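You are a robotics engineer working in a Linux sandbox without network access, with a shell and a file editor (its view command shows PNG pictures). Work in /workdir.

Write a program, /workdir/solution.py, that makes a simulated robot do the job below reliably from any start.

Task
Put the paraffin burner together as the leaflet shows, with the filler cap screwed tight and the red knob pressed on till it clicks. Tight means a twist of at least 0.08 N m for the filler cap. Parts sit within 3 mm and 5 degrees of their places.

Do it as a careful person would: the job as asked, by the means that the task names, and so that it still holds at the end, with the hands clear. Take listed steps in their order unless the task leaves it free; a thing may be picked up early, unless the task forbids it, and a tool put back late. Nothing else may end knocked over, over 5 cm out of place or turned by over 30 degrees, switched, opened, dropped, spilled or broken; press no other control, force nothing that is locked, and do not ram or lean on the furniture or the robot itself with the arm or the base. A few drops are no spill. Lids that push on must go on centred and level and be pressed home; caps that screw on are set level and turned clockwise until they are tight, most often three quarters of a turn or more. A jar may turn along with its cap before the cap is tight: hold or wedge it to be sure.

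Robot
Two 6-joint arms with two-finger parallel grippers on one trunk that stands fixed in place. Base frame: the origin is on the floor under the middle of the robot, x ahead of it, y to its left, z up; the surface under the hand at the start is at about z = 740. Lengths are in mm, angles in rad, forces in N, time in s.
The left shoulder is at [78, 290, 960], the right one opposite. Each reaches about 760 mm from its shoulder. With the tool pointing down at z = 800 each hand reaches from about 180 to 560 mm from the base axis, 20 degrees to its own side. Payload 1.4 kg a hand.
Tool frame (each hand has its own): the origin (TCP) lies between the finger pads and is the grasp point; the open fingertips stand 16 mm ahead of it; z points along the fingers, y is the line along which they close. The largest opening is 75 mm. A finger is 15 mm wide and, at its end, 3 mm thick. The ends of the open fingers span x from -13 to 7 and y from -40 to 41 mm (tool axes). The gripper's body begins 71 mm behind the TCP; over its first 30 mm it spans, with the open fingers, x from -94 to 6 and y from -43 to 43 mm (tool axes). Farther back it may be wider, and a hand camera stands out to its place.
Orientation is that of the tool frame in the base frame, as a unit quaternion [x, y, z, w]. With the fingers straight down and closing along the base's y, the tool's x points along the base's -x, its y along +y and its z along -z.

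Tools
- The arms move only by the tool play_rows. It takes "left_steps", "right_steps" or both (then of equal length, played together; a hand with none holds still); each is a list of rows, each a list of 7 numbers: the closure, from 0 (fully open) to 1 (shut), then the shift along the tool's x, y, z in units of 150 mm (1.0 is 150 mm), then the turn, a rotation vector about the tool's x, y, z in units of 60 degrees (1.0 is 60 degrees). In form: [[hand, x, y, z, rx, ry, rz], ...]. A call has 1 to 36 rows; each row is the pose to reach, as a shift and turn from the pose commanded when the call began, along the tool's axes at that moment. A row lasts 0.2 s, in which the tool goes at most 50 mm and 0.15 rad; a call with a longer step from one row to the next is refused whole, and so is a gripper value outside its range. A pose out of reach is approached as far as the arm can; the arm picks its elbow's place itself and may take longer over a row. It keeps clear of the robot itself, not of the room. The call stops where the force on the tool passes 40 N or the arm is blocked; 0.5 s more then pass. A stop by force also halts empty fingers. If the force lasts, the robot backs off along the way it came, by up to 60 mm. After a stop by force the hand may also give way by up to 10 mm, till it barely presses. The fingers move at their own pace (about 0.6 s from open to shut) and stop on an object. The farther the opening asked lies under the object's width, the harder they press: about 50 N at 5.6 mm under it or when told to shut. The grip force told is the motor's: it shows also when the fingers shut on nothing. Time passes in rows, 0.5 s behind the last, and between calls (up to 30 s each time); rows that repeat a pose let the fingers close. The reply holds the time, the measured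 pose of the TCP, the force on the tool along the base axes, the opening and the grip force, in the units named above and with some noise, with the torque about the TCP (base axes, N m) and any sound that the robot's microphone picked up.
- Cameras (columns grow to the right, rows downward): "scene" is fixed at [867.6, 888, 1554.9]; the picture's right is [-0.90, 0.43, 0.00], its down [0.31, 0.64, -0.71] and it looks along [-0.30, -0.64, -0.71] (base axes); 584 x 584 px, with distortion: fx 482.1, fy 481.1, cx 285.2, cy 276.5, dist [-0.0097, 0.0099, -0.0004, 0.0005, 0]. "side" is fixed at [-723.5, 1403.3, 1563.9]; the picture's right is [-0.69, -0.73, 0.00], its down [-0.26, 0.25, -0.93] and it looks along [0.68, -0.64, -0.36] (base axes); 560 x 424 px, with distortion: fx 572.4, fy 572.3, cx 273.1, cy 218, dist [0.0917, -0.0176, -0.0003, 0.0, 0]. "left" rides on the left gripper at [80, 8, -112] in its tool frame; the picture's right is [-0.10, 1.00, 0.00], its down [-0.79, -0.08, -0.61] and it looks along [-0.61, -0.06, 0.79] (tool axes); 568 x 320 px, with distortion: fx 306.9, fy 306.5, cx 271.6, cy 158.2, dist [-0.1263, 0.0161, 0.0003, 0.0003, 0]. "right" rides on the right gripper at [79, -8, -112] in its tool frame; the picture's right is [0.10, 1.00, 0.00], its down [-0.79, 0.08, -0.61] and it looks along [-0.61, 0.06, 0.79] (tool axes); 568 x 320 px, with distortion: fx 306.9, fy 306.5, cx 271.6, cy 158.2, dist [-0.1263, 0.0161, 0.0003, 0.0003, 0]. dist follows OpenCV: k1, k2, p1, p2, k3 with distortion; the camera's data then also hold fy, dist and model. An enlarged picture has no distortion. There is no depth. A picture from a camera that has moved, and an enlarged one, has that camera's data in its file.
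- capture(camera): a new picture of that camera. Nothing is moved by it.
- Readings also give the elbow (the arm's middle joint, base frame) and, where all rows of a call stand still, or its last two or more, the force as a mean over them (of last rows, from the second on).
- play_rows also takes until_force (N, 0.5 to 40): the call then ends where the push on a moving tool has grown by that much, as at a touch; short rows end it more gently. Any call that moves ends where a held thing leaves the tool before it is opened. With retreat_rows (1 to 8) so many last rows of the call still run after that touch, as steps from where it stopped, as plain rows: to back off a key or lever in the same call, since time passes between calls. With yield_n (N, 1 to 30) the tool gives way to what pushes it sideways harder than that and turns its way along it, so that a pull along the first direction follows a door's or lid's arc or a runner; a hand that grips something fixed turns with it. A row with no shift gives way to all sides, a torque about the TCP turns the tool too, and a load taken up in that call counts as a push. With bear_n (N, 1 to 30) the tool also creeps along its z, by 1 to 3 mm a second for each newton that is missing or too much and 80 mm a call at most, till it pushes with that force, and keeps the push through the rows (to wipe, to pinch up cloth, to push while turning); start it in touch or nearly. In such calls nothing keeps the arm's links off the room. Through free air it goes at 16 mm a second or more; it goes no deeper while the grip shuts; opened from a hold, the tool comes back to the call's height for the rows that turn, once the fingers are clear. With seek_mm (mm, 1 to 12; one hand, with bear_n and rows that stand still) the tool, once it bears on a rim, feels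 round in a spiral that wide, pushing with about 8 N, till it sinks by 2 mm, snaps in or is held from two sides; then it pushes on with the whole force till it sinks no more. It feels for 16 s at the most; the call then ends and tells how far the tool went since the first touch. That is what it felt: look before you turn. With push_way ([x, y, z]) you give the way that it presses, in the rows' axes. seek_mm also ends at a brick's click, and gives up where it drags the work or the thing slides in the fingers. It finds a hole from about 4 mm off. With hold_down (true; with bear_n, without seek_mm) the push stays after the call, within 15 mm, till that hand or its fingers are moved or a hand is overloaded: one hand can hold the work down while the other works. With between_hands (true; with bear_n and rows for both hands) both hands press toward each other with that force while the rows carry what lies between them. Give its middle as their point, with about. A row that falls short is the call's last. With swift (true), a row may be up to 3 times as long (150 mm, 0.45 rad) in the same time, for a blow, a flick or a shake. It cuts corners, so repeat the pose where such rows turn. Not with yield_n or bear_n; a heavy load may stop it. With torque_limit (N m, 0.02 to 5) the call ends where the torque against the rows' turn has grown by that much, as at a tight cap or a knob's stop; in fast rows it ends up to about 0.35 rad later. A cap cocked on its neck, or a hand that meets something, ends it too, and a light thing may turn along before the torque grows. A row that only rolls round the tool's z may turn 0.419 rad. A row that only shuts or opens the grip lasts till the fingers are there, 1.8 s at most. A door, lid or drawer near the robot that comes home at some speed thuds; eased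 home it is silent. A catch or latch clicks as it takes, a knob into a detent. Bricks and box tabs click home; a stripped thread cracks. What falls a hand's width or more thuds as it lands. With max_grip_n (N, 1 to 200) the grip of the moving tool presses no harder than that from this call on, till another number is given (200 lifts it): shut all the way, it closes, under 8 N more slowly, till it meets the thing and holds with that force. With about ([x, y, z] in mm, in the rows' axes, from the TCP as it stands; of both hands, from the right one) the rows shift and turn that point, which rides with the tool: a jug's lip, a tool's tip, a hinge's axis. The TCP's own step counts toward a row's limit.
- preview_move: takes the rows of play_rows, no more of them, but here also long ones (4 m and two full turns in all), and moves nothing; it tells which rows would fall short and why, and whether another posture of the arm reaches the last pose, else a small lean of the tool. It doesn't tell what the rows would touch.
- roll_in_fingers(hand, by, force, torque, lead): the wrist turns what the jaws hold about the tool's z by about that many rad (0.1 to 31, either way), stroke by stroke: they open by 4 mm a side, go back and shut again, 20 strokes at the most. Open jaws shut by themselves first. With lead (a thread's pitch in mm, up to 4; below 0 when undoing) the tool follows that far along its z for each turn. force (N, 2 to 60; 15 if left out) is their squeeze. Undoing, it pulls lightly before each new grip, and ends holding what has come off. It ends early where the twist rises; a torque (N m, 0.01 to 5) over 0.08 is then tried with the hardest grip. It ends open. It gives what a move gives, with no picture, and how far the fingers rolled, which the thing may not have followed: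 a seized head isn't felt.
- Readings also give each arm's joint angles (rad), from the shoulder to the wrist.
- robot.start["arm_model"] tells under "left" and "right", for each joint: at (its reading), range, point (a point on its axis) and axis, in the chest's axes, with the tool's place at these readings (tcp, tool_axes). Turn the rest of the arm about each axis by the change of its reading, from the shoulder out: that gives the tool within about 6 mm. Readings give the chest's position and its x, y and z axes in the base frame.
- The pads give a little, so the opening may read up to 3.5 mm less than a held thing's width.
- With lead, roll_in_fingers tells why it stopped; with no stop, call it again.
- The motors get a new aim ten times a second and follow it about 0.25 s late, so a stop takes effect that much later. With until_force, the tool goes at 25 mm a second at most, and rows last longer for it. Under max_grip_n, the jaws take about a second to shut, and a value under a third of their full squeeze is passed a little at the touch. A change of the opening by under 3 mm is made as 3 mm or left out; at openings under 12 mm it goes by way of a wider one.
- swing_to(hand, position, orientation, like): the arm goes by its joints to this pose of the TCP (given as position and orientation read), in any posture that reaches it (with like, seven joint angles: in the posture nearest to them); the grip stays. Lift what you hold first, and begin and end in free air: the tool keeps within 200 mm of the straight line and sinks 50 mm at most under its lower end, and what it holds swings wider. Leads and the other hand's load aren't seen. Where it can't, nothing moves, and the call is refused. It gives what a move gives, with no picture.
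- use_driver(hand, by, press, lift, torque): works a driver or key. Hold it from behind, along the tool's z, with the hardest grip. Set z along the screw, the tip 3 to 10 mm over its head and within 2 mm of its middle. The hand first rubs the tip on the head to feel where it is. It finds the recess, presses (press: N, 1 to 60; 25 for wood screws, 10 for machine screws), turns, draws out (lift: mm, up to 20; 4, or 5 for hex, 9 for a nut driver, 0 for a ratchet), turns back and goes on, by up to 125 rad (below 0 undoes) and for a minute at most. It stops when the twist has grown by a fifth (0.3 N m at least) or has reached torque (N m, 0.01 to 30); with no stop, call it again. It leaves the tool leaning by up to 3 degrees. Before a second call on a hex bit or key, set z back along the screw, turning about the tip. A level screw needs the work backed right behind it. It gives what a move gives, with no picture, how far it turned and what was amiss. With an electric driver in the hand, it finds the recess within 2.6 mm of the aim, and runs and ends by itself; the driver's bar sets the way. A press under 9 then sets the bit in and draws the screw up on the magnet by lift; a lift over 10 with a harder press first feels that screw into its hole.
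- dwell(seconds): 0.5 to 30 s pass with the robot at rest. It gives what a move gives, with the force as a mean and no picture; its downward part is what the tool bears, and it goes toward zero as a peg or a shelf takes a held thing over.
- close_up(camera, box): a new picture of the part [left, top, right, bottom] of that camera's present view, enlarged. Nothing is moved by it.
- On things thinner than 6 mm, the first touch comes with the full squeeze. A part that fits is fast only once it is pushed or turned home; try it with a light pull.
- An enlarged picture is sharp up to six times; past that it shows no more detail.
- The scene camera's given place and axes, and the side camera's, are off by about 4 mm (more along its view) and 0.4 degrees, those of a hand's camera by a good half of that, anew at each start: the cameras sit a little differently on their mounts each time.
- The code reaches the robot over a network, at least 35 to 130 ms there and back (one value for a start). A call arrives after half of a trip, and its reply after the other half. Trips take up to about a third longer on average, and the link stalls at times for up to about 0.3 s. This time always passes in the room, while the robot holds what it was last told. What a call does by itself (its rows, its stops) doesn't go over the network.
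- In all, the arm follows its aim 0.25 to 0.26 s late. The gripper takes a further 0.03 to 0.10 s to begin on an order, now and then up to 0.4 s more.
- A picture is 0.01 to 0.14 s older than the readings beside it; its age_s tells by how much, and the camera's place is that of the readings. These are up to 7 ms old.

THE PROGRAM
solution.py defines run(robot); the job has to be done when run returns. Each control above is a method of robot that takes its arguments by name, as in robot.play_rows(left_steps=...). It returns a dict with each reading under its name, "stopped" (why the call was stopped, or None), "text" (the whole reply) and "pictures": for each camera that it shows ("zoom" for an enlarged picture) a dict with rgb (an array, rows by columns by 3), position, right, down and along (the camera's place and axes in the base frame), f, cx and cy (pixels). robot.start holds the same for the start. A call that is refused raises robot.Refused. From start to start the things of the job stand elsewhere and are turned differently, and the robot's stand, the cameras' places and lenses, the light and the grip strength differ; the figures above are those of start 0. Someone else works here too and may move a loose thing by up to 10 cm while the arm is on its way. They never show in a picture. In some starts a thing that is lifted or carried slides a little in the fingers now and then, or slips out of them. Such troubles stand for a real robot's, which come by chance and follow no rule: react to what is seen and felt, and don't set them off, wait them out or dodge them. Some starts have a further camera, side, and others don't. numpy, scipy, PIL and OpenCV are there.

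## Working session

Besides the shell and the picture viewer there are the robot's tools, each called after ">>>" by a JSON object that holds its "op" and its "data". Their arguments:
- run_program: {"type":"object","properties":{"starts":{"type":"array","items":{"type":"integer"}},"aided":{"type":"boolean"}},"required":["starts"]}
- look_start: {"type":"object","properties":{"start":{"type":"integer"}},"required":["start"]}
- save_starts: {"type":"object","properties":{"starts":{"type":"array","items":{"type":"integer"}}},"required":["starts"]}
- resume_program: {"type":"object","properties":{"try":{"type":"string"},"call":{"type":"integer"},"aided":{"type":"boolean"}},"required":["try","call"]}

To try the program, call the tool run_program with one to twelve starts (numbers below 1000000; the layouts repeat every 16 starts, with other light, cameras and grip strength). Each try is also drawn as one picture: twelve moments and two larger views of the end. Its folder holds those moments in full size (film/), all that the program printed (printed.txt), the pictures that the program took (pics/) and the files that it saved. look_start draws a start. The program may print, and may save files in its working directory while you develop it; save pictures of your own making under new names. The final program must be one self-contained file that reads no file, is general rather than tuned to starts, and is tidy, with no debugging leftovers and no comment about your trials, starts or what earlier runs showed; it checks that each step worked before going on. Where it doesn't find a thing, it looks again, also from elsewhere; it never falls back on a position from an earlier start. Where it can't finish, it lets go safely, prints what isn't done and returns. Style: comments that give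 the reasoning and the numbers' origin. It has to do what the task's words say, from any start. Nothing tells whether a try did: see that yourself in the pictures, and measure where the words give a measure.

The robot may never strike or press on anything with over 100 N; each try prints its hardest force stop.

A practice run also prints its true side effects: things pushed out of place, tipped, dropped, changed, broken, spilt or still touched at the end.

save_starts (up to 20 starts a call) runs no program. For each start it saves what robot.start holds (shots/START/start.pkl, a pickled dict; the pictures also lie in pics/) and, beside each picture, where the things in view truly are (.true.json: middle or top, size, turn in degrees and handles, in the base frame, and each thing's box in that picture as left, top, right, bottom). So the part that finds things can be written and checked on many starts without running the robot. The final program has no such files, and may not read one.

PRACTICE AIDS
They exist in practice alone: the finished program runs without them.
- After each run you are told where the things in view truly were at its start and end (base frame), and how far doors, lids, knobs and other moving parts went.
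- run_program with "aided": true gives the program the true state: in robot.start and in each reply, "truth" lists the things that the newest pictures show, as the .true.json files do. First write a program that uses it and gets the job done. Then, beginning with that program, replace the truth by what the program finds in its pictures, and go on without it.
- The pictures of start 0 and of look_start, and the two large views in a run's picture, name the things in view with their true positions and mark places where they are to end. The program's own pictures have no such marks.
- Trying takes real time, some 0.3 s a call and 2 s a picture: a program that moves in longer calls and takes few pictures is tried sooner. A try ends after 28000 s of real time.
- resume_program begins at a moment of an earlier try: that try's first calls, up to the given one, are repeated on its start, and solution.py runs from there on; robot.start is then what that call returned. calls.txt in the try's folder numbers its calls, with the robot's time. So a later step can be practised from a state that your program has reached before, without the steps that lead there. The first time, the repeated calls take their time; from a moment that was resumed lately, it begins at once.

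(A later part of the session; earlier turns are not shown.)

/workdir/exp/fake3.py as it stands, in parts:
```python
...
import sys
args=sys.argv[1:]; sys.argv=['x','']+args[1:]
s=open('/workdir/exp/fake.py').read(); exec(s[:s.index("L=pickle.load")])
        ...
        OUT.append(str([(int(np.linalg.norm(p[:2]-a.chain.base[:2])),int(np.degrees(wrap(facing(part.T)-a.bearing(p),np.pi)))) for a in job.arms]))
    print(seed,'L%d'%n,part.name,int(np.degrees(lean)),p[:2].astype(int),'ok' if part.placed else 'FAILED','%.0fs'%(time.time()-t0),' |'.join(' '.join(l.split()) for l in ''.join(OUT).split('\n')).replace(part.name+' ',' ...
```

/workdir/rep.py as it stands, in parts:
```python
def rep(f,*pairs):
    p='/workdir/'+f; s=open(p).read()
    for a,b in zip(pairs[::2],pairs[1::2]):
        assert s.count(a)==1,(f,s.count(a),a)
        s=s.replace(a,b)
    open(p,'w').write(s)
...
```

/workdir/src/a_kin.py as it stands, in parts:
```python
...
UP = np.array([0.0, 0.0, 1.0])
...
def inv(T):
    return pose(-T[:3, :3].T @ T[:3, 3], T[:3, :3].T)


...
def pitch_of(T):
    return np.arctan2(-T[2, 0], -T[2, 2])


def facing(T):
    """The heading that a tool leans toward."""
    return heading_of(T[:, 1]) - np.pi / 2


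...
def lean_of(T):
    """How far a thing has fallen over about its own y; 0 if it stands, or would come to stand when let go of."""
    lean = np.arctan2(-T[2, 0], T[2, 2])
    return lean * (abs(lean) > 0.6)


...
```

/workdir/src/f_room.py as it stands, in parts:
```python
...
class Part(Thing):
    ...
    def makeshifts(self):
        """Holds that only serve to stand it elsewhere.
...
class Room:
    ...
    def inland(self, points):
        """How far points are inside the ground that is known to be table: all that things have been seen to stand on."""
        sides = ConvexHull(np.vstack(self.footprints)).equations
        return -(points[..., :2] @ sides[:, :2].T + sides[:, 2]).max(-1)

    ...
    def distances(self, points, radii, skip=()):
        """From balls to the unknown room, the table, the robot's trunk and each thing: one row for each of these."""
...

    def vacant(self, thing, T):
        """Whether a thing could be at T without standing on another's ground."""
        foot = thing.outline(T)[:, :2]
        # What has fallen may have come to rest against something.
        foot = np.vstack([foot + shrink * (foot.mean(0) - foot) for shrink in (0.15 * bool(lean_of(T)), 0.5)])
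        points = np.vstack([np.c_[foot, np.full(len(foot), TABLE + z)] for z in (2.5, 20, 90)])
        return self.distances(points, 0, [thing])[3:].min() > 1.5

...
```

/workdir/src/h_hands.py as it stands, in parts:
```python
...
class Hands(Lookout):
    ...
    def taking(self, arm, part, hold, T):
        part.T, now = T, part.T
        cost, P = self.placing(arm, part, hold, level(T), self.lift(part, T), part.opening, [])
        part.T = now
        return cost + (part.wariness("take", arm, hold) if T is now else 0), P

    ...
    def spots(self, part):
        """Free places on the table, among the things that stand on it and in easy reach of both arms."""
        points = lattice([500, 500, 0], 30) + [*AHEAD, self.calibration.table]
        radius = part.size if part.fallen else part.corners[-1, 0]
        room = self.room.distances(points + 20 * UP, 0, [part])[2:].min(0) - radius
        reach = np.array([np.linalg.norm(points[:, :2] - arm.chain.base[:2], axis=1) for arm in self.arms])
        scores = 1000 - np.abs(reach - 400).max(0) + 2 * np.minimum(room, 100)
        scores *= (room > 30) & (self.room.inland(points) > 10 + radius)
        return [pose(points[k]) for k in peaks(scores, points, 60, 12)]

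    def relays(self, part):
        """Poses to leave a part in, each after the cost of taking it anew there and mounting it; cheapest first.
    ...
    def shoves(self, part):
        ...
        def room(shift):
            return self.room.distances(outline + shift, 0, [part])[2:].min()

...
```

```bash
cd /workdir && cat >> exp/fake3.py <<'E'
    if not part.placed and len(args)>1:
        sp=job.spots(part); f=[(job.taking(a,part,h,part.T)[0],a,h) for a in job.arms for h in part.makeshifts()]
        print('spots',[s[:2,3].astype(int).tolist() for s in sp]); print('takes',[(a.name[0],int(np.degrees(pitch_of(inv(h)))),int(c)) for c,a,h in f if c<np.inf])
        R=job.relays(part); print('relays',len(R),sum(c<np.inf for c,S in R),[(int(c),int(np.degrees(lean_of(S))),int(np.degrees(facing(S)))) for c,S in R if c<np.inf][::4], 'facing',np.degrees(facing(part.T)))
E
sed -i "s/sys.argv=\['x',''\]+args\[1:\]/sys.argv=['x','']/" exp/fake3.py; OMP_NUM_THREADS=1 python3 exp/fake3.py 10,175,135,131 v | cut -c1-900
```

```text
10 L12 leg 90 [ 493 -121] FAILED 3s  |inf l-25 nudged to [438 -26] |inf l-25 [][(605, 21), (469, -45)]
spots []
takes [('l', 104, 8), ('l', 108, 6), ('l', 112, 7), ('l', 116, 7), ('l', 119, 8), ('l', 124, 9), ('l', 128, 9), ('l', 132, 10), ('l', 136, 11), ('l', 140, 11), ('r', -127, 18), ('r', -124, 13), ('r', -119, 12), ('r', -116, 12), ('r', -112, 13), ('r', -108, 15), ('r', -104, 18), ('r', 88, 8), ('r', 92, 6), ('r', 96, 5), ('r', 100, 6), ('r', 104, 6), ('r', 108, 7), ('r', 112, 7), ('r', 116, 8), ('r', 119, 9), ('r', 124, 9), ('r', 128, 10), ('r', 132, 11), ('r', 136, 11), ('r', 140, 12)]
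relays 0 0 [] facing -23.062865665872184
175 L11 leg 90 [566   9] FAILED 7s  |inf l-25 nudged to [415 63] |inf l-25 nudged to [312 101] |inf l-25 [][(583, -36), (593, 82)]
spots []
takes [('l', -127, 23), ('l', -124, 9), ('l', -119, 7), ('l', -116, 6), ('l', -112, 6), ('l', -108, 5), ('l', -104, 5), ('l', -99, 5), ('l', -96, 5), ('l', -91, 4), ('l', -88, 4), ('l', -84, 5), ('l', -80, 5), ('l', -76, 6), ('l', -72, 6), ('l', -68, 7), ('l', -63, 7), ('l', -59, 8), ('l', -55, 9), ('l', -52, 9), ('l', -48, 10), ('l', -44, 11), ('l', -40, 12), ('r', -127, 30), ('r', -124, 25), ('r', 92, 7), ('r', 96, 6), ('r', 100, 6), ('r', 104, 6), ('r', 108, 7), ('r', 112, 7), ('r', 116, 8), ('r', 119, 8), ('r', 124, 9), ('r', 128, 10), ('r', 132, 11), ('r', 136, 11), ('r', 140, 12)]
relays 0 0 [] facing -246.32046014360085
135 L7 collar 122 [561 -93] FAILED 15s  |inf l-25 nudged to [439 8] |inf l-25 nudged to [420 117] |inf l-25 nudged to [448 274] |inf l-25 nudged to [437 333][('wide tube', 40), ('pot stand', 40)][(638, -75), (542, 44)]
spots [[560, -30], [560, -90]]
takes [('l', -180, 4), ('l', -172, 8), ('l', -168, 6), ('l', -163, 5), ('l', -160, 5), ('l', -155, 5), ('l', -152, 5), ('l', -148, 5), ('l', -144, 5), ('l', -140, 5), ('l', -136, 5), ('l', -132, 5), ('l', -127, 5), ('l', -124, 5), ('l', -119, 6), ('l', -116, 9), ('l', 88, 12), ('l', 92, 3), ('l', 96, 3), ('l', 100, 2), ('l', 104, 2), ('l', 108, 2), ('l', 112, 2), ('l', 116, 2), ('l', 119, 2), ('l', 124, 2), ('l', 128, 2), ('l', 132, 2), ('l', 136, 2), ('l', 140, 2), ('l', 144, 2), ('l', 148, 2), ('l', 152, 2), ('l', 156, 2), ('l', 160, 2), ('l', 164, 2), ('l', 168, 2), ('l', 172, 2), ('l', 176, 3)]
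relays 54 24 [(14, 0, 0), (16, 0, 0), (19, 0, 0), (58, 90, -210), (59, 99, -210), (61, 99, -90)] facing 66.54666873284096
131 L7 leg 90 [473 -48] FAILED 3s  |inf l-25 nudged to [417 -69] |inf l-25 [][(541, 35), (484, -35)]
spots []
takes [('l', 104, 15), ('l', 108, 8), ('l', 112, 7), ('l', 116, 8), ('l', 119, 8), ('l', 124, 9), ('l', 128, 10), ('l', 132, 10), ('l', 136, 11), ('l', 140, 12), ('r', 84, 7), ('r', 88, 4), ('r', 92, 4), ('r', 96, 5), ('r', 100, 5), ('r', 104, 6), ('r', 108, 6), ('r', 112, 7), ('r', 116, 7), ('r', 119, 8), ('r', 124, 9), ('r', 128, 9), ('r', 132, 10), ('r', 136, 11), ('r', 140, 11)]
relays 0 0 [] facing -4.253463544851542
```

```bash
cd /workdir && python3 - <<'E'
from rep import *
rep('src/f_room.py', '''    def vacant(self, thing, T):
''', '''    def space(self, points, part):
        """From points to all that stands round a part. Asked as for balls, since distances are only exact within 40 mm."""
        return self.distances(points, 150, [part])[2:].min(0) + 150

    def vacant(self, thing, T):
''')
rep('src/h_hands.py',
'room = self.room.distances(points + 20 * UP, 0, [part])[2:].min(0) - radius', 'room = self.room.space(points + 20 * UP, part) - radius',
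'(self.room.inland(points) > 10 + radius)', '(self.room.inland(points) > 10 + min(radius, 35))',
'return self.room.distances(outline + shift, 0, [part])[2:].min()', 'return self.room.space(outline + shift, part).min()')
E
read A B < /tmp/seeds; export OMP_NUM_THREADS=1; (timeout 570 python3 exp/fake3.py $A > /tmp/f4a.txt 2>&1 & timeout 570 python3 exp/fake3.py $B > /tmp/f4b.txt 2>&1; wait); cat /tmp/f4a.txt /tmp/f4b.txt | sed 's/|inf l-25//g; s/nudged to/>/g; s/(direct inf)//' | cut -c1-170 | sort -k6,6 | awk '/ ok /{a=a"\n"$0; next} {print} END {print a}'
```

```text
171 L12 jacket 90 [562   7] FAILED 17s   > [592 -44]  > [ 602 -103]  > [572 -51]  > [ 583 -110][('leaflet', 43), ('leg holder', 40), ('leg', 41), ('leg', 41)][(581, -67),
141 L6 leg 90 [666  -1] FAILED 4s   [('leaflet', 44), ('holder', 22), ('leg', 52)][(677, -68), (676, 59)]
39 L15 jacket 90 [628  37] FAILED 14s   > [685 17]  [('tank', 43), ('leaflet', 56)][(626, -49), (661, 74)]
17 L11 jacket 90 [591 -64] FAILED 6s   [('leaflet', 40), ('leg holder', 40), ('leg', 44), ('leg', 41), ('leg', 50)][(645, 47), (581, -10)]
95 L7 spreader 132 [686 127] FAILED 5s   [('tank', 13), ('leaflet', 18)][(650, 7), (758, -42)]
105 L4 jacket 90 [574 186] FAILED 25s   > [564 127]  > [619 222]  > [629 163]  [('tank', 46), ('leaflet', 52)][(527, 86), (708, 30)]
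13 L14 wick 180 [641 270] FAILED 10s   [('tank', 16), ('leaflet', 15)][(582, 39), (814, -8)]
25 L8 collar 90 [ 683 -373] FAILED 8s   [('narrow tube', 40)][(917, -63), (627, 76)]
72 L15 jacket 90 [ 744 -121] FAILED 6s   [('leaflet', 20)][(803, -36), (706, -82)]
115 L10 wide tube 90 [201 264] FAILED 7s   [('trunk', 19)][(145, 77), (581, -13)]
125 L7 narrow tube 90 [588 -56] FAILED 6s   > [ 607 -164]  [('leaflet', 40)][(637, -44), (581, 76)]
213 L2 narrow tube 90 [627 200] FAILED 5s   [('tank', 13), ('leaflet', 10)][(576, 4), (757, -46)]
136 L15 narrow tube 90 [658 -82] FAILED 6s   [('leaflet', 42), ('jacket', 16)][(710, 78), (636, 25)]
59 L12 narrow tube 90 [670  92] FAILED 4s   [('tank', 33), ('leaflet', 0)][(645, 76), (726, 25)]

175 L11 leg 90 [566   9] ok 11s   > [415 63] |27.4 l-68 
53 L12 leg 90 [582  -1] ok 3s  |35.3 r-52 
63 L7 leg 90 [510  12] ok 2s  |28.5 l-60 
182 L12 jacket 90 [577  13] ok 4s  |82.1 l-120 
113 L4 collar 90 [621  23] ok 15s   > [651 75] |70.5 l128 
50 L12 jacket 90 [601  37] ok 4s  |67.7 r-48 
167 L12 wick 90 [595  40] ok 20s   > [539 19]  > [416 122] |20.6 l-40 
161 L15 spreader 132 [567  78] ok 27s   > [623 58]  > [500 -44] |68.0 r144 
153 L11 leg 90 [532  83] ok 12s   > [372 83] |22.6 l 80 
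130 L11 leg 90 [401  97] ok 6s  |27.4 r 68 
131 L7 leg 90 [473 -48] ok 2s  |75.9 r112 
163 L7 leg 90 [539 -85] ok 2s  |35.9 r-52 
135 L7 collar 122 [561 -93] ok 4s  |69.8 r144 
219 L2 leg 90 [397 -98] ok 13s   > [317 39] |24.8 l 76 
217 L11 leg 90 [425 136] ok 14s   > [415 77] |71.8 l 92 
119 L6 leg 90 [534 151] ok 10s   > [374 151] |24.4 l 80 
76 L9 leg 90 [617 157] ok 13s   > [663 118]  > [503 118] |73.6 l-96 
132 L13 knob 90 [420 176] ok 24s   > [447 334] |31.6 l-68 
85 L11 leg 90 [421 190] ok 15s   > [393 347] |22.9 l 76 
143 L14 knob 90 [419 212] ok 27s   > [364 307] |68.5 l 96 
10 L12 leg 90 [ 493 -121] ok 3s  |74.1 r100 
86 L15 leg 90 [ 559 -108] ok 11s   > [504 -13] |26.0 r 76 
134 L12 wick 180 [ 574 -112] ok 23s   > [ 585 -171]  > [ 525 -171] |97.7 l-132 
68 L7 wick 90 [ 673 -100] ok 6s   > [618 -5] |69.4 r140 
214 L0 wide tube 90 [395 302] ok 10s   > [406 362] |35.3 l-68 
34 L1 filler cap 90 [426 104] ok 36s   > [370 84] |67.7 l104 
37 L2 narrow tube 90 [464 148] ok 12s   > [407 169] |67.1 l-76 
114 L2 narrow tube 90 [550 -69] ok 12s   > [470 68] |20.4 r-40 
```

```bash
cd /workdir && ls && cat fin.sh mk.sh && wc -l src/*.py final_v1.py && ls exp
```

```text
at.py
dev.py
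exp
fin.sh
final_v1.py
ins.py
layouts.pkl
lg.sh
mk.sh
pics
pics.py
rep.py
runs
sheet.py
shots
show.py
solution.py
src
src_bak1
src_bak2
src_bak3
src_bak4
src_bak5
src_bak6
src_v1
src_v2
src_v3
start0
tr.sh
tw.py
v
#!/bin/sh
cd /workdir
cat src/*.py | grep -v -E '\bsay\(|\bnote\(|DBG' > solution.py
python3 -m py_compile solution.py && rm -rf __pycache__
#!/bin/sh
# usage: mk.sh extra files...   (library first)
cd /workdir
cat src/*.py "$@" > solution.py
python3 -m py_compile solution.py && rm -rf __pycache__
   166 src/a_kin.py
   378 src/b_vis.py
    70 src/c_parts.py
    72 src/d_cal.py
   246 src/e_arm.py
   269 src/f_room.py
   315 src/g_eyes.py
   326 src/h_hands.py
   305 src/i_job.py
  2066 final_v1.py
  4213 total
al.py
alb.py
base.py
calfit.py
calfit2.py
calfit3.py
calfit4.py
calfit5.py
calfit6.py
caltest.py
caltest2.py
cham.py
dbg.py
dr.py
e1.py
e10.py
e11.py
e12.py
e13.py
e14.py
e2.py
e3.py
e4.py
e5.py
e6.py
e7.py
e8.py
e9.py
ends.py
ends2.py
ends3.py
fake.py
fake2.py
fake3.py
feas.py
legsweep.py
legsweep2.py
maps.py
mottle.py
old
old_hands.py
r2.py
r3.py
rematch.py
restore.py
ridge.py
under.py
vote.py
weak.py
```

```bash
cd /workdir && ./fin.sh && cat src/a_kin.py src/b_vis.py src/c_parts.py
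```

```text
"""Puts the paraffin burner together in the leaflet's order.

Everything is measured with the two hand cameras, by fitting edge models of the things to enlarged pictures:
1. Each hand sees the tank from several sides, which calibrates its joints and its camera.
2. The table is searched for the parts; each find is confirmed from close by.
3. One hand takes a part and brings it over its seat while the other watches from the side. Both see the part against the
   tank, so the errors of the readings drop out. The part is lowered by feel and pressed or screwed home.
4. Each part is measured on its seat before the next is begun. What is moved or lost is sought again, and stood up if need be.
Lengths are in mm and angles in rad, unless told otherwise; poses are 4 x 4 matrices in the base frame.
"""
import copy
import functools
import itertools

import cv2
import numpy as np
from scipy.sparse.csgraph import dijkstra
from scipy.spatial import ConvexHull
from scipy.spatial.distance import cdist
from scipy.spatial.transform import Rotation

TABLE = 740.0         # as the task gives it; the calibration refines it
UP = np.array([0.0, 0.0, 1.0])
AHEAD = (350, 150)    # about the middle of the worktop, which reaches farther to the left


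class Trouble(Exception):
    """A step didn't work out; the text says why. A part is given up when the weights of its troubles pass 10."""
    weight = 1


class DeadEnd(Trouble):
    """Trying again is not likely to help."""
    weight = 4


# ---------------------------------------------------------------- geometry

def unit(v):
    v = np.asarray(v, float)
    return v / np.linalg.norm(v, axis=-1, keepdims=True)


def rot(v):
    return cv2.Rodrigues(np.asarray(v, float).reshape(3, 1))[0]


def rotvec(R):
    return Rotation.from_matrix(R).as_rotvec()


def pose(p=(0, 0, 0), R=None):
    T = np.eye(4)
    T[:3, 3] = p
    if R is not None:
        T[:3, :3] = R
    return T


def inv(T):
    return pose(-T[:3, :3].T @ T[:3, 3], T[:3, :3].T)


def apply(T, points):
    return np.asarray(points, float) @ T[:3, :3].T + T[:3, 3]


def yawed(angle):
    return rot([0, 0, angle])


def heading_of(v):
    return np.arctan2(v[1], v[0])


def wrap(angle, period=2 * np.pi):
    return (angle + period / 2) % period - period / 2


def tool_axes(heading, pitch):
    """Fingers closing level, leaning out by pitch toward heading; the camera is on the near side."""
    return yawed(heading) @ rot([0, np.pi - pitch, 0])


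def pitch_of(T):
    return np.arctan2(-T[2, 0], -T[2, 2])


def facing(T):
    """The heading that a tool leans toward."""
    return heading_of(T[:, 1]) - np.pi / 2


def raised(T, height):
    return pose(UP * height) @ T


def lean_of(T):
    """How far a thing has fallen over about its own y; 0 if it stands, or would come to stand when let go of."""
    lean = np.arctan2(-T[2, 0], T[2, 2])
    return lean * (abs(lean) > 0.6)


def level(T):
    return pose(T[:3, 3], yawed(facing(T)) @ rot([0, lean_of(T), 0]))


def about(point, R):
    return pose(point - R @ point, R)


# Link lengths, from robot.start["arm_model"] turned back to zero readings.
SHOULDER_Z, SHOULDER_OUT = 960.0, 20.0
UPPER_ARM, FOREARM, FOREARM_BEND = 264.0, np.hypot(245.0, 60.0), np.arctan2(60.0, 245.0)
WRIST_LINK, HAND_LENGTH, HAND_OFFSET = 74.0, 166.3, 44.0
LIMITS = np.array([[-2.583, 3.019], [-1.536, 2.059], [0.035, 3.054], [-1.536, 1.536], [0.035, 3.107], [-2.059, 2.059]])


class Chain:
    """Kinematics of one arm; side is +1 for the left and -1 for the right."""

    def __init__(self, side):
        self.side = side
        self.base = np.array([60.0, 300.0 * side, SHOULDER_Z])
        self.flange = np.array([[1.0, 0, 0], [0, 0, -side], [0, side, 0]])

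    def frames(self, q):
        """Tool pose, and a point and the axis of each joint."""
        s = self.side
        steps = [((0, 0, 0), (0, 0, -s)), ((SHOULDER_OUT, 0, 0), (0, 1, 0)), ((0, 0, UPPER_ARM), (0, 1, 0)),
                 ((-60.0, 0, 245.0), (0, 1, 0)), ((0, 0, WRIST_LINK), (-s, 0, 0)), ((0, 0, 0), (0, 1, 0))]
        p, R, points, axes = self.base, np.eye(3), [], []
        for (offset, axis), angle in zip(steps, q):
            p = p + R @ offset
            points.append(p)
            axes.append(R @ axis)
            R = R @ rot(np.multiply(axis, angle))
        R = R @ self.flange
        return pose(p + R @ [HAND_OFFSET, 0, HAND_LENGTH], R), np.array(points), np.array(axes)

    def tool(self, q):
        return self.frames(q)[0]

    def skeleton(self, q):
        """Tool pose, and the places of shoulder, elbow, both wrist joints and the motor that stands out from the second."""
        T, points, axes = self.frames(q)
        return T, [*points[1:5], points[4] + 68 * self.side * axes[4]]

    def joints(self, T):
        """Elbow-up joint angles for a tool pose, or None when the arm is too short."""
        s, R = self.side, T[:3, :3]
        w = T[:3, 3] - R @ [HAND_OFFSET, 0, HAND_LENGTH] - self.base
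        heading = heading_of(w)
        R = yawed(-heading) @ R
        q5 = np.arccos(np.clip(-s * R[1, 2], -1, 1))
        lean = np.arctan2(R[0, 2], R[2, 2]) % (2 * np.pi)
        rest = rot([s * q5, 0, 0]) @ rot([0, -lean, 0]) @ R @ self.flange.T
        out = np.hypot(w[0], w[1]) - SHOULDER_OUT - WRIST_LINK * np.sin(lean)
        up = w[2] - WRIST_LINK * np.cos(lean)
        c = (out ** 2 + up ** 2 - UPPER_ARM ** 2 - FOREARM ** 2) / (2 * UPPER_ARM * FOREARM)
        if abs(c) > 1:
            return None
        bend = np.arccos(c)
        q2 = np.arctan2(out, up) - np.arctan2(FOREARM * np.sin(bend), UPPER_ARM + FOREARM * c)
        q3 = bend + FOREARM_BEND
        return np.array([-s * heading, q2, q3, wrap(lean - q2 - q3), q5, np.arctan2(rest[0, 2], rest[0, 0])])


# ---------------------------------------------------------------- shapes

class Shape:
    """A rigid set of turned bodies and blocks, with just enough to predict its edges and to keep clear of it."""

    def __init__(self, rings=(), circles=(), walls=(), lines=(), solids=()):
        self.rings = np.reshape(rings, (-1, 6))       # x, y, inner r, outer r, z0, z1: what hides things
        self.circles = np.reshape(circles, (-1, 4))   # x, y, z, r: creases that show as edges
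        self.walls = np.reshape(walls, (-1, 5))       # x, y, r, z0, z1: cylinders that show an outline
        self.lines = np.reshape(lines, (-1, 6))       # both ends of a straight crease
        self.solids = np.reshape(solids, (-1, 7))     # middle, half sides and rounding of upright boxes

    def __add__(self, other):
        return Shape(*(np.vstack(pair) for pair in zip(vars(self).values(), vars(other).values())))

    def at(self, x=0.0, y=0.0, z=0.0):
        return Shape(self.rings + [x, y, 0, 0, z, z], self.circles + [x, y, z, 0],
                     self.walls + [x, y, 0, z, z], self.lines + [x, y, z, x, y, z], self.solids + [x, y, z, 0, 0, 0, 0])

    def boxes(self):
        """The corners of a box round each solid."""
        signs = np.array([(x, y, z) for x in (-1, 1) for y in (-1, 1) for z in (-1, 1)])
        return self.solids[:, None, :3] + signs * (self.solids[:, 3:6] + self.solids[:, 6:] * [1, 1, 0])[:, None]

    def distance(self, points):
        """From each point to the nearest solid; negative inside."""
        d = np.abs(points[:, None] - self.solids[:, :3]) - self.solids[:, 3:6]
        out = np.hypot(np.maximum(d[..., 0], 0), np.maximum(d[..., 1], 0)) - self.solids[:, 6]
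        inside = np.minimum(np.maximum(out, d[..., 2]), 0)
        return (np.hypot(np.maximum(out, 0), np.maximum(d[..., 2], 0)) + inside).min(1)

    def hides(self, points, eye, shrink=0.25):
        """Which points lie behind one of the rings, seen from eye."""
        if not len(self.rings):
            return np.zeros(len(points), bool)
        x, y, inner, outer, z0, z1 = self.rings.T[:, :, None]
        d = eye - points
        dz = np.where(np.abs(d[:, 2]) < 1e-6, 1e-6, d[:, 2])
        ta, tb = (z0 + shrink - points[:, 2]) / dz, (z1 - shrink - points[:, 2]) / dz
        t0, t1 = np.maximum(np.minimum(ta, tb), 0), np.minimum(np.maximum(ta, tb), 1)
        px, py = points[:, 0] - x, points[:, 1] - y

        def radius(t):
            return np.hypot(px + t * d[:, 0], py + t * d[:, 1])
        nearest = np.clip(-(px * d[:, 0] + py * d[:, 1]) / (d[:, 0] ** 2 + d[:, 1] ** 2 + 1e-9), t0, t1)
        farthest = np.maximum(radius(t0), radius(t1))
        return ((t1 > t0) & (radius(nearest) < outer - shrink) & (farthest > inner + shrink)).any(0)

    def samples(self, eye, spacing):
        """Points along all edges, as seen from eye, and their tangents."""
        out = []
        for x, y, z, r in self.circles:
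            n = int(np.clip(6.3 * r / spacing, 12, 120))
            a = (np.arange(n) + 0.5) * 2 * np.pi / n
            c, s = np.cos(a), np.sin(a)
            out.append((np.c_[x + r * c, y + r * s, np.full(n, z)], np.c_[-s, c, 0 * a]))
        straight = list(self.lines)
        for x, y, r, z0, z1 in self.walls:
            toward, half = np.arctan2(eye[1] - y, eye[0] - x), np.arccos(min(r / np.hypot(eye[0] - x, eye[1] - y), 1))
            for a in (toward - half, toward + half):
                straight.append([x + r * np.cos(a), y + r * np.sin(a), z0, x + r * np.cos(a), y + r * np.sin(a), z1])
        for line in np.reshape(straight, (-1, 2, 3)):
            n = int(np.linalg.norm(line[1] - line[0]) / spacing) + 1
            t = (np.arange(n)[:, None] + 0.5) / n
            out.append((line[0] + t * (line[1] - line[0]), np.tile(unit(line[1] - line[0]), (n, 1))))
        return np.vstack([p for p, _ in out]), np.vstack([t for _, t in out])


def turned(levels, creases):
    """A turned body from its levels (z, bore radius, outer radius), foot first, and its creases (z, r)."""
    rings, walls, solids = [], [], []
    for (z0, in0, out0), (z1, in1, out1) in zip(levels, levels[1:]):
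        if z1 > z0:
            n = 1 if (in0, out0) == (in1, out1) else int(np.ceil((z1 - z0) / 2))
            for k in range(n):
                t = np.array([k, k + 1]) / n
                bore = max(in0 + t * (in1 - in0))
                rings.append([0, 0, bore or -1, min(out0 + t * (out1 - out0)), *(z0 + t * (z1 - z0))])
            if out0 == out1 and z1 - z0 > 3:
                walls.append([0, 0, out0, z0 + 0.5, z1 - 0.5])
            solids.append([0, 0, (z0 + z1) / 2, 0, 0, (z1 - z0) / 2, max(out0, out1)])
    return Shape(rings, [(0, 0, z, r) for z, r in creases], walls, solids=solids)


def block(low, high):
    return Shape(solids=np.r_[np.add(low, high) / 2, np.subtract(high, low) / 2, 0])


# ---------------------------------------------------------------- pictures

class View:
    """One picture with its camera, whose pose is T. free marks the pixels to use; hiders holds what may stand in the way."""

    def __init__(self, picture):
        axes = np.c_[picture["right"], picture["down"], picture["along"]]
        self.T = pose(picture["position"], Rotation.from_matrix(axes).as_matrix())
        self.f = np.array([picture["f"], picture.get("fy", picture["f"])])
        self.c = np.array([picture["cx"], picture["cy"]])
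        self.rgb = np.ascontiguousarray(picture["rgb"])
        if "dist" in picture:
            K = np.array([[self.f[0], 0, self.c[0]], [0, self.f[1], self.c[1]], [0, 0, 1]])
            self.rgb = cv2.undistort(self.rgb, K, np.asarray(picture["dist"], float))
        self.size = np.array(self.rgb.shape[1::-1])
        self.free = np.ones(self.rgb.shape[:2], np.uint8)
        self.hiders = {}
        self.cache = {}

    def project(self, points):
        """Pixels and depths of points."""
        p = (np.asarray(points, float) - self.T[:3, 3]) @ self.T[:3, :3]
        return p[..., :2] / np.maximum(p[..., 2:], 1.0) * self.f + self.c, p[..., 2]

    def sees(self, uv, border=2):
        ok = ((uv >= border) & (uv <= self.size - 1 - border)).all(-1)
        ij = np.clip(np.round(uv).astype(int), 0, self.size - 1)
        return ok & (self.free[ij[..., 1], ij[..., 0]] > 0)

    def shows(self, point, beyond=0.0):
        """Whether a point is in the picture, or less than so many mm beyond its sides."""
        uv, depth = self.project(point)
        return depth > 60 and (np.abs(uv - self.size / 2) < self.size / 2 + beyond * self.f / depth).all()

    def unhidden(self, points):
        """Which points no known thing stands in front of."""
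        keep = np.ones(len(points), bool)
        for thing, P in self.hiders.items():
            keep[keep] = ~thing.shape.hides(apply(inv(P), points[keep]), apply(inv(P), self.T[:3, 3]), -1.0)
        return keep

    def colours(self, points):
        """Logarithms of the colours at those points that show."""
        uv, depth = self.project(points)
        keep = self.sees(uv) & (depth > 20)
        if keep.any():
            keep[keep] = self.unhidden(points[keep])
        return np.log(self.rgb[tuple(uv[keep].round().astype(int).T[::-1])] + 10.0)

    def mask(self, corners, grow=0.0):
        """Leave out the part of the picture that a convex body covers, and grow mm more."""
        ahead = self.project(corners)[1] - 25
        cuts = [a + (b - a) * s / (s - t) for a, s in zip(corners, ahead) for b, t in zip(corners, ahead) if s > 0 > t]
        if ahead.max() > 0:
            uv, depth = self.project(np.vstack([corners[ahead > 0]] + cuts))
            hull = cv2.convexHull(uv.astype(np.int32))
            cv2.fillConvexPoly(self.free, hull, 0)
            cv2.polylines(self.free, [hull], True, 0, int(np.clip(2 * grow * self.f[0] / depth.mean(), 1, 200)))

    def blank(self):
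        """Leave out all known things, also where they are the background."""
        for thing, P in self.hiders.items():
            self.mask(thing.outline(P) if thing.round else apply(P, thing.corners), 5.0)
        self.hiders = {}

    def green(self):
        """The same view with only what is green in it: green is about 1.6 times red on the tank, 0.9 on the table."""
        view, image = copy.copy(self), np.log(cv2.GaussianBlur(self.rgb, (0, 0), 1.0) + 10.0)
        view.rgb, view.cache = 200 * np.clip((image[..., 1] - image[..., 0] - 0.1) / 0.15, 0, 1)[..., None] * np.ones(3), {}
        return view

    def slopes(self, shrink, blur):
        """Colour gradients at a reduced size, in units of the faintest step that stands out from the grain.

        They are taken of the logarithm, so that dim and bright light give the same contrast.
        """
        w, h = self.size // shrink
        image = np.log(self.rgb[:h * shrink, :w * shrink].astype(np.float32) + 30)
        image = cv2.GaussianBlur(cv2.resize(image, (w, h), interpolation=cv2.INTER_AREA), (0, 0), blur)
        gx, gy = (cv2.Sobel(image, cv2.CV_32F, *d, scale=max(blur, 0.8) * 2.5 / 8) for d in ((1, 0), (0, 1)))
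        faint = float(np.clip(3.5 * np.percentile(np.linalg.norm(gx[::3, ::3], axis=2), 30), 0.025, 0.06))
        return gx / faint, gy / faint
< truncated lines 340-357 >
...ure): in its frame, in pixels, and their normals."""
        eye = apply(inv(T), self.T[:3, 3])
        points, tangents = shape.samples(eye, spacing)
        uv, depth = self.project(apply(T, points))
        keep = (self.sees(uv) | beyond) & (depth > 20)
        keep[keep] = ~shape.hides(points[keep], eye)
        keep[keep] = self.unhidden(apply(T, points[keep]))
        points, uv = points[keep], uv[keep]
        along = self.project(apply(T, points + 0.1 * tangents[keep]))[0] - uv
        return points, uv, unit(along[:, ::-1] * [1, -1] + 1e-12)


def clarity(across, along):
    """0 to 1: how clearly there is an edge in the expected direction, from the slopes across and along it."""
    step = np.maximum(across - 1.5 * along, 0)
    return step ** 2 / (step ** 2 + 1)


def find_edges(view, uv, normal, reach):
    """Offset of the nearest clear edge along each normal, within reach pixels, and its weight."""
    blur = 1.0 if reach < 5 else 1.5 if reach < 12 else 2.5
    step = blur / 2
    offsets = np.arange(-int(reach / step) - 1, int(reach / step) + 2) * step
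    grid = uv[:, None] + offsets[None, :, None] * normal[:, None]
    # The mean of three places along the edge has less grain.
    beside = 2 * blur * normal[:, None, ::-1] * [1, -1]
    gx, gy = (np.mean([cv2.remap(g, (grid + k * beside).astype(np.float32), None, cv2.INTER_CUBIC) for k in (-1, 0, 1)], 0)
              for g in view.slopes(1, blur))
    nx, ny = normal.T[:, :, None, None]
    across, along = np.linalg.norm(gx * nx + gy * ny, axis=2) * view.sees(grid, 1), np.linalg.norm(gx * ny - gy * nx, axis=2)
    left, mid, right = across[:, :-2], across[:, 1:-1], across[:, 2:]
    weight = clarity(mid, along[:, 1:-1]) * ((mid >= left) & (mid > right) & (left * right > 0))
    best = np.argmax(weight * np.exp(-2 * (offsets[1:-1] / reach) ** 2), 1)
    left, mid, right, weight = (a[np.arange(len(uv)), best] for a in (left, mid, right, weight))
    peak = np.clip(0.5 * (left - right) / np.minimum(left - 2 * mid + right, -1e-9), -1, 1)
    return offsets[1:-1][best] + step * peak, weight


def moved(T, twist):
    """T after a shift and a turn, both along its own axes."""
    return T @ pose(twist[:3], rot(twist[3:]))


def twist_between(A, B):
    D = inv(A) @ B
    return np.r_[D[:3, 3], rotvec(D[:3, :3])]


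def spread(shift, tilt, spin, pivot=(0, 0, 0), axes=np.eye(3)):
    """Covariance of a pose from its doubts along these axes of its frame: in mm at the pivot, in degrees about x, y and z."""
    lever = np.kron(np.eye(2), axes)
    lever[:3, 3:] = np.cross(np.eye(3), pivot) @ axes
    doubts = np.r_[np.broadcast_to(shift, 3), np.radians(np.r_[np.broadcast_to(tilt, 2), spin])]
    return (lever * doubts ** 2) @ lever.T


class Fit:
    """A fitted pose and its covariance.

    support tells, from 0 to 1, how well the count edge points in view lie on edges; weakest tells the same for the
    direction in which they do so least.
    """

    def __init__(self, T, support=0.0, count=0, cov=None, weakest=0.0):
        self.T, self.support, self.count, self.cov, self.weakest = T, support, count, cov, weakest


def refine(views, shape, T, expected, cov, reaches=(1.5, 1.0, 0.6, 0.6), spacing=2.0):
    """Pull the shape's edges onto the picture's, within a shrinking reach (mm); expected and cov are the prior."""
    prior = np.linalg.inv(cov)
    for reach in reaches:
        found = []
        for view in views:
            points, uv, normal = view.edges(shape, T, spacing)
            if len(points):
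                depth = view.project(apply(T, points))[1]
                pixels = max(reach * view.f[0] / np.median(depth), 2.0)
                offset, weight = find_edges(view, uv, normal, pixels)
                found.append((view, points, uv + offset[:, None] * normal, normal, weight, pixels))
        if not found:
            return Fit(T)
        for _ in range(3):
            H, g, hits = prior.copy(), prior @ twist_between(T, expected), []
            for view, points, target, normal, weight, pixels in found:
                uv, depth = view.project(apply(T, points))
                miss = ((target - uv) * normal).sum(1)
                n = normal * view.f / depth[:, None]
                pull = np.c_[n, -(n * (uv - view.c) / view.f).sum(1)] @ view.T[:3, :3].T @ T[:3, :3]
                J = np.c_[pull, np.cross(points, pull)]
                hits.append(weight / (1 + (miss / (0.4 * pixels)) ** 2) ** 2)
                w = hits[-1] / pixels ** 2
                H += J.T @ (J * w[:, None])
                g += J.T @ (w * miss)
            T = moved(T, np.linalg.solve(H, g))
    hits, normals = np.concatenate(hits), np.vstack([each[3] for each in found])
    shares = np.cos(heading_of(normals.T) - np.arange(8)[:, None] * np.pi / 8) ** 16
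    return Fit(T, float(hits.mean()), len(hits), np.linalg.inv(H), (shares @ hits / (shares.sum(1) + 1)).min())


def scan(views, shape, T, shifts, grain):
    """For each shift of T, how well the shape's edges lie on those of the pictures, to within about grain mm."""
    total, seen, count = np.zeros(len(shifts)), np.zeros(len(shifts)), 1
    for view in views:
        points, _, normal = view.edges(shape, T, 3 * grain, beyond=True)
        if len(points):
            keep = np.linspace(0, len(points) - 1, min(len(points), 300)).astype(int)
            p = apply(inv(view.T) @ T, points[keep]).astype(np.float32)
            shrink = max(1, int(round(grain * view.f[0] / np.median(p[:, 2]))))
            maps = view.edge_maps(shrink)
            x, y, z = p.T[:, None] + (shifts @ view.T[:3, :3]).astype(np.float32).T[:, :, None]
            u, v = (np.clip((a / np.maximum(z, 1) * float(f) + float(c + 0.5)) / shrink + 1, 0, n - 1).astype(np.int32)
                    for a, f, c, n in zip((x, y), view.f, view.c, maps.shape[:0:-1]))
            direction = np.round(heading_of(normal[keep].T) * 8 / np.pi).astype(int) % 8
            total += maps[direction, v, u].sum(1)
            seen += maps[8, v, u].sum(1)
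            count = max(count, len(keep))
    return total / (seen + 100 * count)    # as if one more view had shown nothing: that tells against what is barely seen


def lattice(reach, grain):
    """Points grain apart in an ellipsoid with these half axes."""
    reach = np.broadcast_to(reach, 3)
    axes = [np.arange(-int(r / grain), int(r / grain) + 1) * grain for r in reach]
    points = np.stack(np.meshgrid(*axes), -1).reshape(-1, 3)
    return points[np.linalg.norm(points / np.maximum(reach, 1e-6), axis=1) < 1.15]


def peaks(scores, points, apart, count):
    """Indices of the best scores whose points are apart from each other."""
    found, scores = [], scores.copy()
    while len(found) < count and scores.max() > 0:
        found.append(np.argmax(scores))
        scores[np.linalg.norm(points - points[found[-1]], axis=1) < apart] = 0
    return found


def locate(views, shape, T, reach, cov, variants=(np.eye(4),), grain=0.8, tries=3, axes=np.eye(3)):
    """The best fit of a shape within reach mm (along these axes of its frame) of T, or of one of these variants of T."""
    shifts, found = lattice(reach, grain) @ (T[:3, :3] @ axes).T, []
    for V in variants:
        scores = scan(views, shape, T @ V, shifts, grain)
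        found += [(scores[k], pose(shifts[k]) @ T @ V) for k in peaks(scores, shifts, 3 * grain, tries)]
    found.sort(key=lambda guess: -guess[0])
    reaches = [r for r in (6.0, 4.0, 2.5) if r <= 2 * grain] + [1.5, 1.0, 0.6, 0.6]
    fits = [refine(views, shape, G, T, cov, reaches) for _, G in found[:tries]]
    return max(fits, key=lambda fit: fit.support, default=Fit(T))


def tint(views, shape, T, floor):
    """A shape's colour against that of the table round it, as logarithms: brightness, red and blue less green."""
    circle = np.c_[np.cos(np.arange(16) * np.pi / 8), np.sin(np.arange(16) * np.pi / 8), np.zeros(16)]
    core = apply(T, np.vstack([[x, y, z] + circle * (max(inner, 0) + outer) / 2 for x, y, inner, outer, z0, z1 in shape.rings
                               for z in np.linspace(z0, z1, int((z1 - z0) * outer / 150) + 3)[1:-1]]))
    middle = core.mean(0)
    table = [*middle[:2], floor] + circle * (1.5 * np.linalg.norm(core - middle, axis=1).max() + 15)
    pairs = [(view.colours(core), view.colours(table)) for view in views if view.shows(middle, 60)]
    colours = [np.median(own, 0) - np.median(ground, 0) for own, ground in pairs if len(own) > len(core) / 3 and len(ground) > 3]
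    red, green, blue = np.median(colours, 0) if colours else np.full(3, np.nan)
    return np.array([(red + green + blue) / 3, red - green, blue - green])


def gleam(view, T):
    """How much a lying leg stands out as a bar, by its shine and its shadow: 0.6 or more. A mere edge gives about 0."""
    across = unit(np.cross(T[:3, 2], view.T[:3, 3] - T[:3, 3]))
    lines = [view.colours(apply(T, np.outer(range(10, 120, 5), UP)) + aside * across) for aside in (-20, *range(-9, 10), 20)]
    profile = [np.median(line.mean(1)) for line in lines] if min(map(len, lines)) > 4 else [0.0]
    return np.ptp(profile) - abs(profile[0] - profile[-1])


def sweep(views, shape, centre, reach, grain, variants=(np.eye(4),)):
    """Poses that suit a shape on the level of centre and within reach mm of it, each after its score.

    A shape looks much the same anywhere in a tile of 30 grains, so its edges are worked out once for each tile.
    """
    shifts = np.stack(np.meshgrid(*[np.arange(-15, 16) * grain] * 2, [0]), -1).reshape(-1, 3)
    found = []
    for tile in centre + lattice([reach + 10, reach + 10, 0], 30 * grain):
        near = [view for view in views if view.shows(tile + 20 * UP, 23 * grain)]
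        for V in variants if near else ():
            scores = scan(near, shape, pose(tile) @ V, shifts, grain)
            found += [(scores[k], pose(tile + shifts[k]) @ V) for k in peaks(scores, shifts, 7 * grain, 2)]
    return found


def best_apart(found, apart, count, middle=(0, 0, 0)):
    """The best of some scored poses whose middles are apart from each other."""
    scores, places = np.array([0.0] + [s for s, _ in found]), np.array([np.zeros(3)] + [apply(T, middle) for _, T in found])
    return [found[k - 1] for k in peaks(scores, places, apart, count)]


# ---------------------------------------------------------------- the burner
# All sizes were measured in enlarged pictures; z counts from each thing's foot.

def around(radius, degrees):
    return radius * np.array([np.cos(np.radians(degrees)), np.sin(np.radians(degrees))])


def tube(bore, radius, height):
    return turned([(0, bore, radius), (height, bore, radius)], [(0, bore), (0, radius), (height - 0.3, radius), (height, bore)])


def button(bore, radius, height, chamfer):
    levels = [(0, bore, radius), (12, bore, radius), (12, 0, radius), (height - chamfer, 0, radius), (height, 0, radius - chamfer)]
    return turned(levels, [(0, bore), (0, radius), (height - chamfer, radius), (height, radius - chamfer)])


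def slab(x0, x1, y, z0, z1, degrees=0):
    """The top and upright edges of a block that spans x0 to x1 and -y to y, turned about z."""
    corners = apply(pose(R=yawed(np.radians(degrees))), [(x0, -y, z1), (x1, -y, z1), (x1, y, z1), (x0, y, z1)])
    return Shape(lines=[np.r_[a, b] for a, b in zip(corners, np.roll(corners, 1, 0))]
                 + [np.r_[a, a[:2], z0] for a in corners])


SOCKETS = [around(74.0, a) for a in (60, 180, 300)]
NECK, SPINDLE = around(62.0, 240), around(62.0, 0)
FINS = (0, 120, 240)
TANK_BODY = turned([(4, 0, 89.4), (44.8, 0, 89.4), (55, 0, 85.9)], [(44.8, 89.4), (55, 85.9)])
WICK_TUBE = turned([(55, 0, 15.1), (94, 0, 15.1), (95, 0, 11.3), (100.9, 0, 11.3), (103, 0, 9.6)],
                   [(55, 15.1), (93.8, 15.1), (100.9, 11.3), (103, 7.6)])
SOCKET = turned([(55, 6.8, 10.9), (77.4, 6.8, 10.9), (78.9, 8.1, 10.9)], [(55, 10.9), (78.9, 10.9), (77.4, 6.8)])
FILLER_NECK = turned([(55, 0, 12), (67.3, 0, 12), (69, 0, 10.3)], [(55, 12), (67.3, 12), (69.1, 8.8)]).at(*NECK)
KNOB_SPINDLE = turned([(55, 0, 8), (61, 0, 8), (61, 0, 3), (72.3, 0, 3)], [(55, 8), (61, 8), (71.8, 3)]).at(*SPINDLE)
TANK = sum((SOCKET.at(*s) for s in SOCKETS), TANK_BODY + WICK_TUBE + FILLER_NECK + KNOB_SPINDLE)

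# For a first, rough search: what is round, with the soft edge at the foot.
TANK_ROUGH = TANK_BODY + WICK_TUBE + Shape(circles=(0, 0, 3, 89.4))

KNOB, CAP = button(3.3, 12.9, 19.0, 2.0), button(13.3, 15.8, 18.2, 1.5)
WICK = turned([(0, 16.6, 19), (1.2, 15.4, 19), (44, 15.4, 19)],
              [(0, 16.6), (1.2, 15.4), (0, 19), (22, 19), (43.8, 19), (43.8, 15.4)])
COLLAR = turned([(0, 19.5, 29.8), (22, 19.5, 29.8), (22, 19.5, 26.4), (27, 19.5, 26.4), (28, 19.5, 25.4),
                 (28, 19.5, 22.1), (35, 19.5, 22.1), (36, 19.5, 21.1)],
                [(0, 19.5), (0, 29.8), (22, 29.8), (22, 26.4), (27, 26.4), (28, 22.1), (35, 22.1), (36.2, 19.5)])
NARROW, WIDE, JACKET = tube(12.5, 14.7, 66.0), tube(23.4, 25.4, 80.4), tube(27.6, 29.8, 80.0)
SPREADER = turned([(0, 0, 9), (2, 0, 11.3), (10, 0, 11.3), (10, 0, 20), (12.1, 0, 20), (13, 0, 19), (13, 0, 7),
                   (26.5, 0, 7), (28, 0, 5.5)], [(10, 20), (12.1, 20), (13, 7), (26.5, 7)])
LEG = turned([(0, 0, 6.4), (125, 0, 6.4), (125, 0, 3.4), (135, 0, 3.4), (138, 0, 1.6)],
             [(0.5, 6.4), (125, 6.4), (125, 3.4), (137.5, 1.6)])
STAND_RINGS = sum((turned([(0, a, b), (5.1, a, b)], [(0, a), (0, b), (5.1, a), (5.1, b)]) for a, b in ((45.9, 63.8), (84, 93.7))),
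                  Shape())
STAND = sum([turned([(0, 3.7, 11.4), (6.2, 3.7, 11.4)], [(6.2, 3.7), (6.2, 11.4)]).at(*s) for s in SOCKETS]
            + [slab(36.7, 93.1, 2.7, 5.1, 24.7, a) for a in FINS]
            + [Shape(solids=(*around(r, a), 15, 0, 0, 10, 2.7)) for a in FINS for r in (39, 52, 65, 78, 91)], STAND_RINGS)
SLOTS = [np.array([x, 0, 10.0]) for x in (-50, 0, 50)]      # where the legs stand in their holder
HOLDER = (slab(-78, 78, 28, 0, 32) + Shape(lines=slab(-78, 78, 28, 0, 0).lines[:4]) + block((-78, -28, 0), (78, 28, 32))
          + Shape(rings=[(x, 0, -1, 28, 0, 32) for x in (-50, -25, 0, 25, 50)]))

# The leans (degrees) at which a fallen part can come to rest, from its outline. The tubes are alike at both ends.
RESTS = {KNOB: (90, 180), CAP: (90, 180), WICK: (90, 180), COLLAR: (90, 122, 180), SPREADER: (42, 132, 180),
         NARROW: (90,), WIDE: (90,), JACKET: (90,), LEG: (90,)}

# The leaflet leans back by 30 degrees on its prop.
PAGE = np.array([(-210, -96, 1), (210, -96, 1), (210, 57, 265), (-210, 57, 265)], float)
LEAFLET = sum((block((-210, -96 + 0.58 * z, 0), (210, 96, z + 15)) for z in range(0, 265, 15)),
              Shape(lines=np.c_[PAGE, np.roll(PAGE, 1, 0)]))
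# In the base frame: the plate that the arms stand on, their feet and the pole between them.
TRUNK = block((-85, -432, 805), (165, 432, 860)) + Shape(solids=[(60, 300, 910, 0, 0, 50, 56), (60, -300, 910, 0, 0, 50, 56),
                                                                 (0, 0, 1200, 0, 0, 400, 25)])
```

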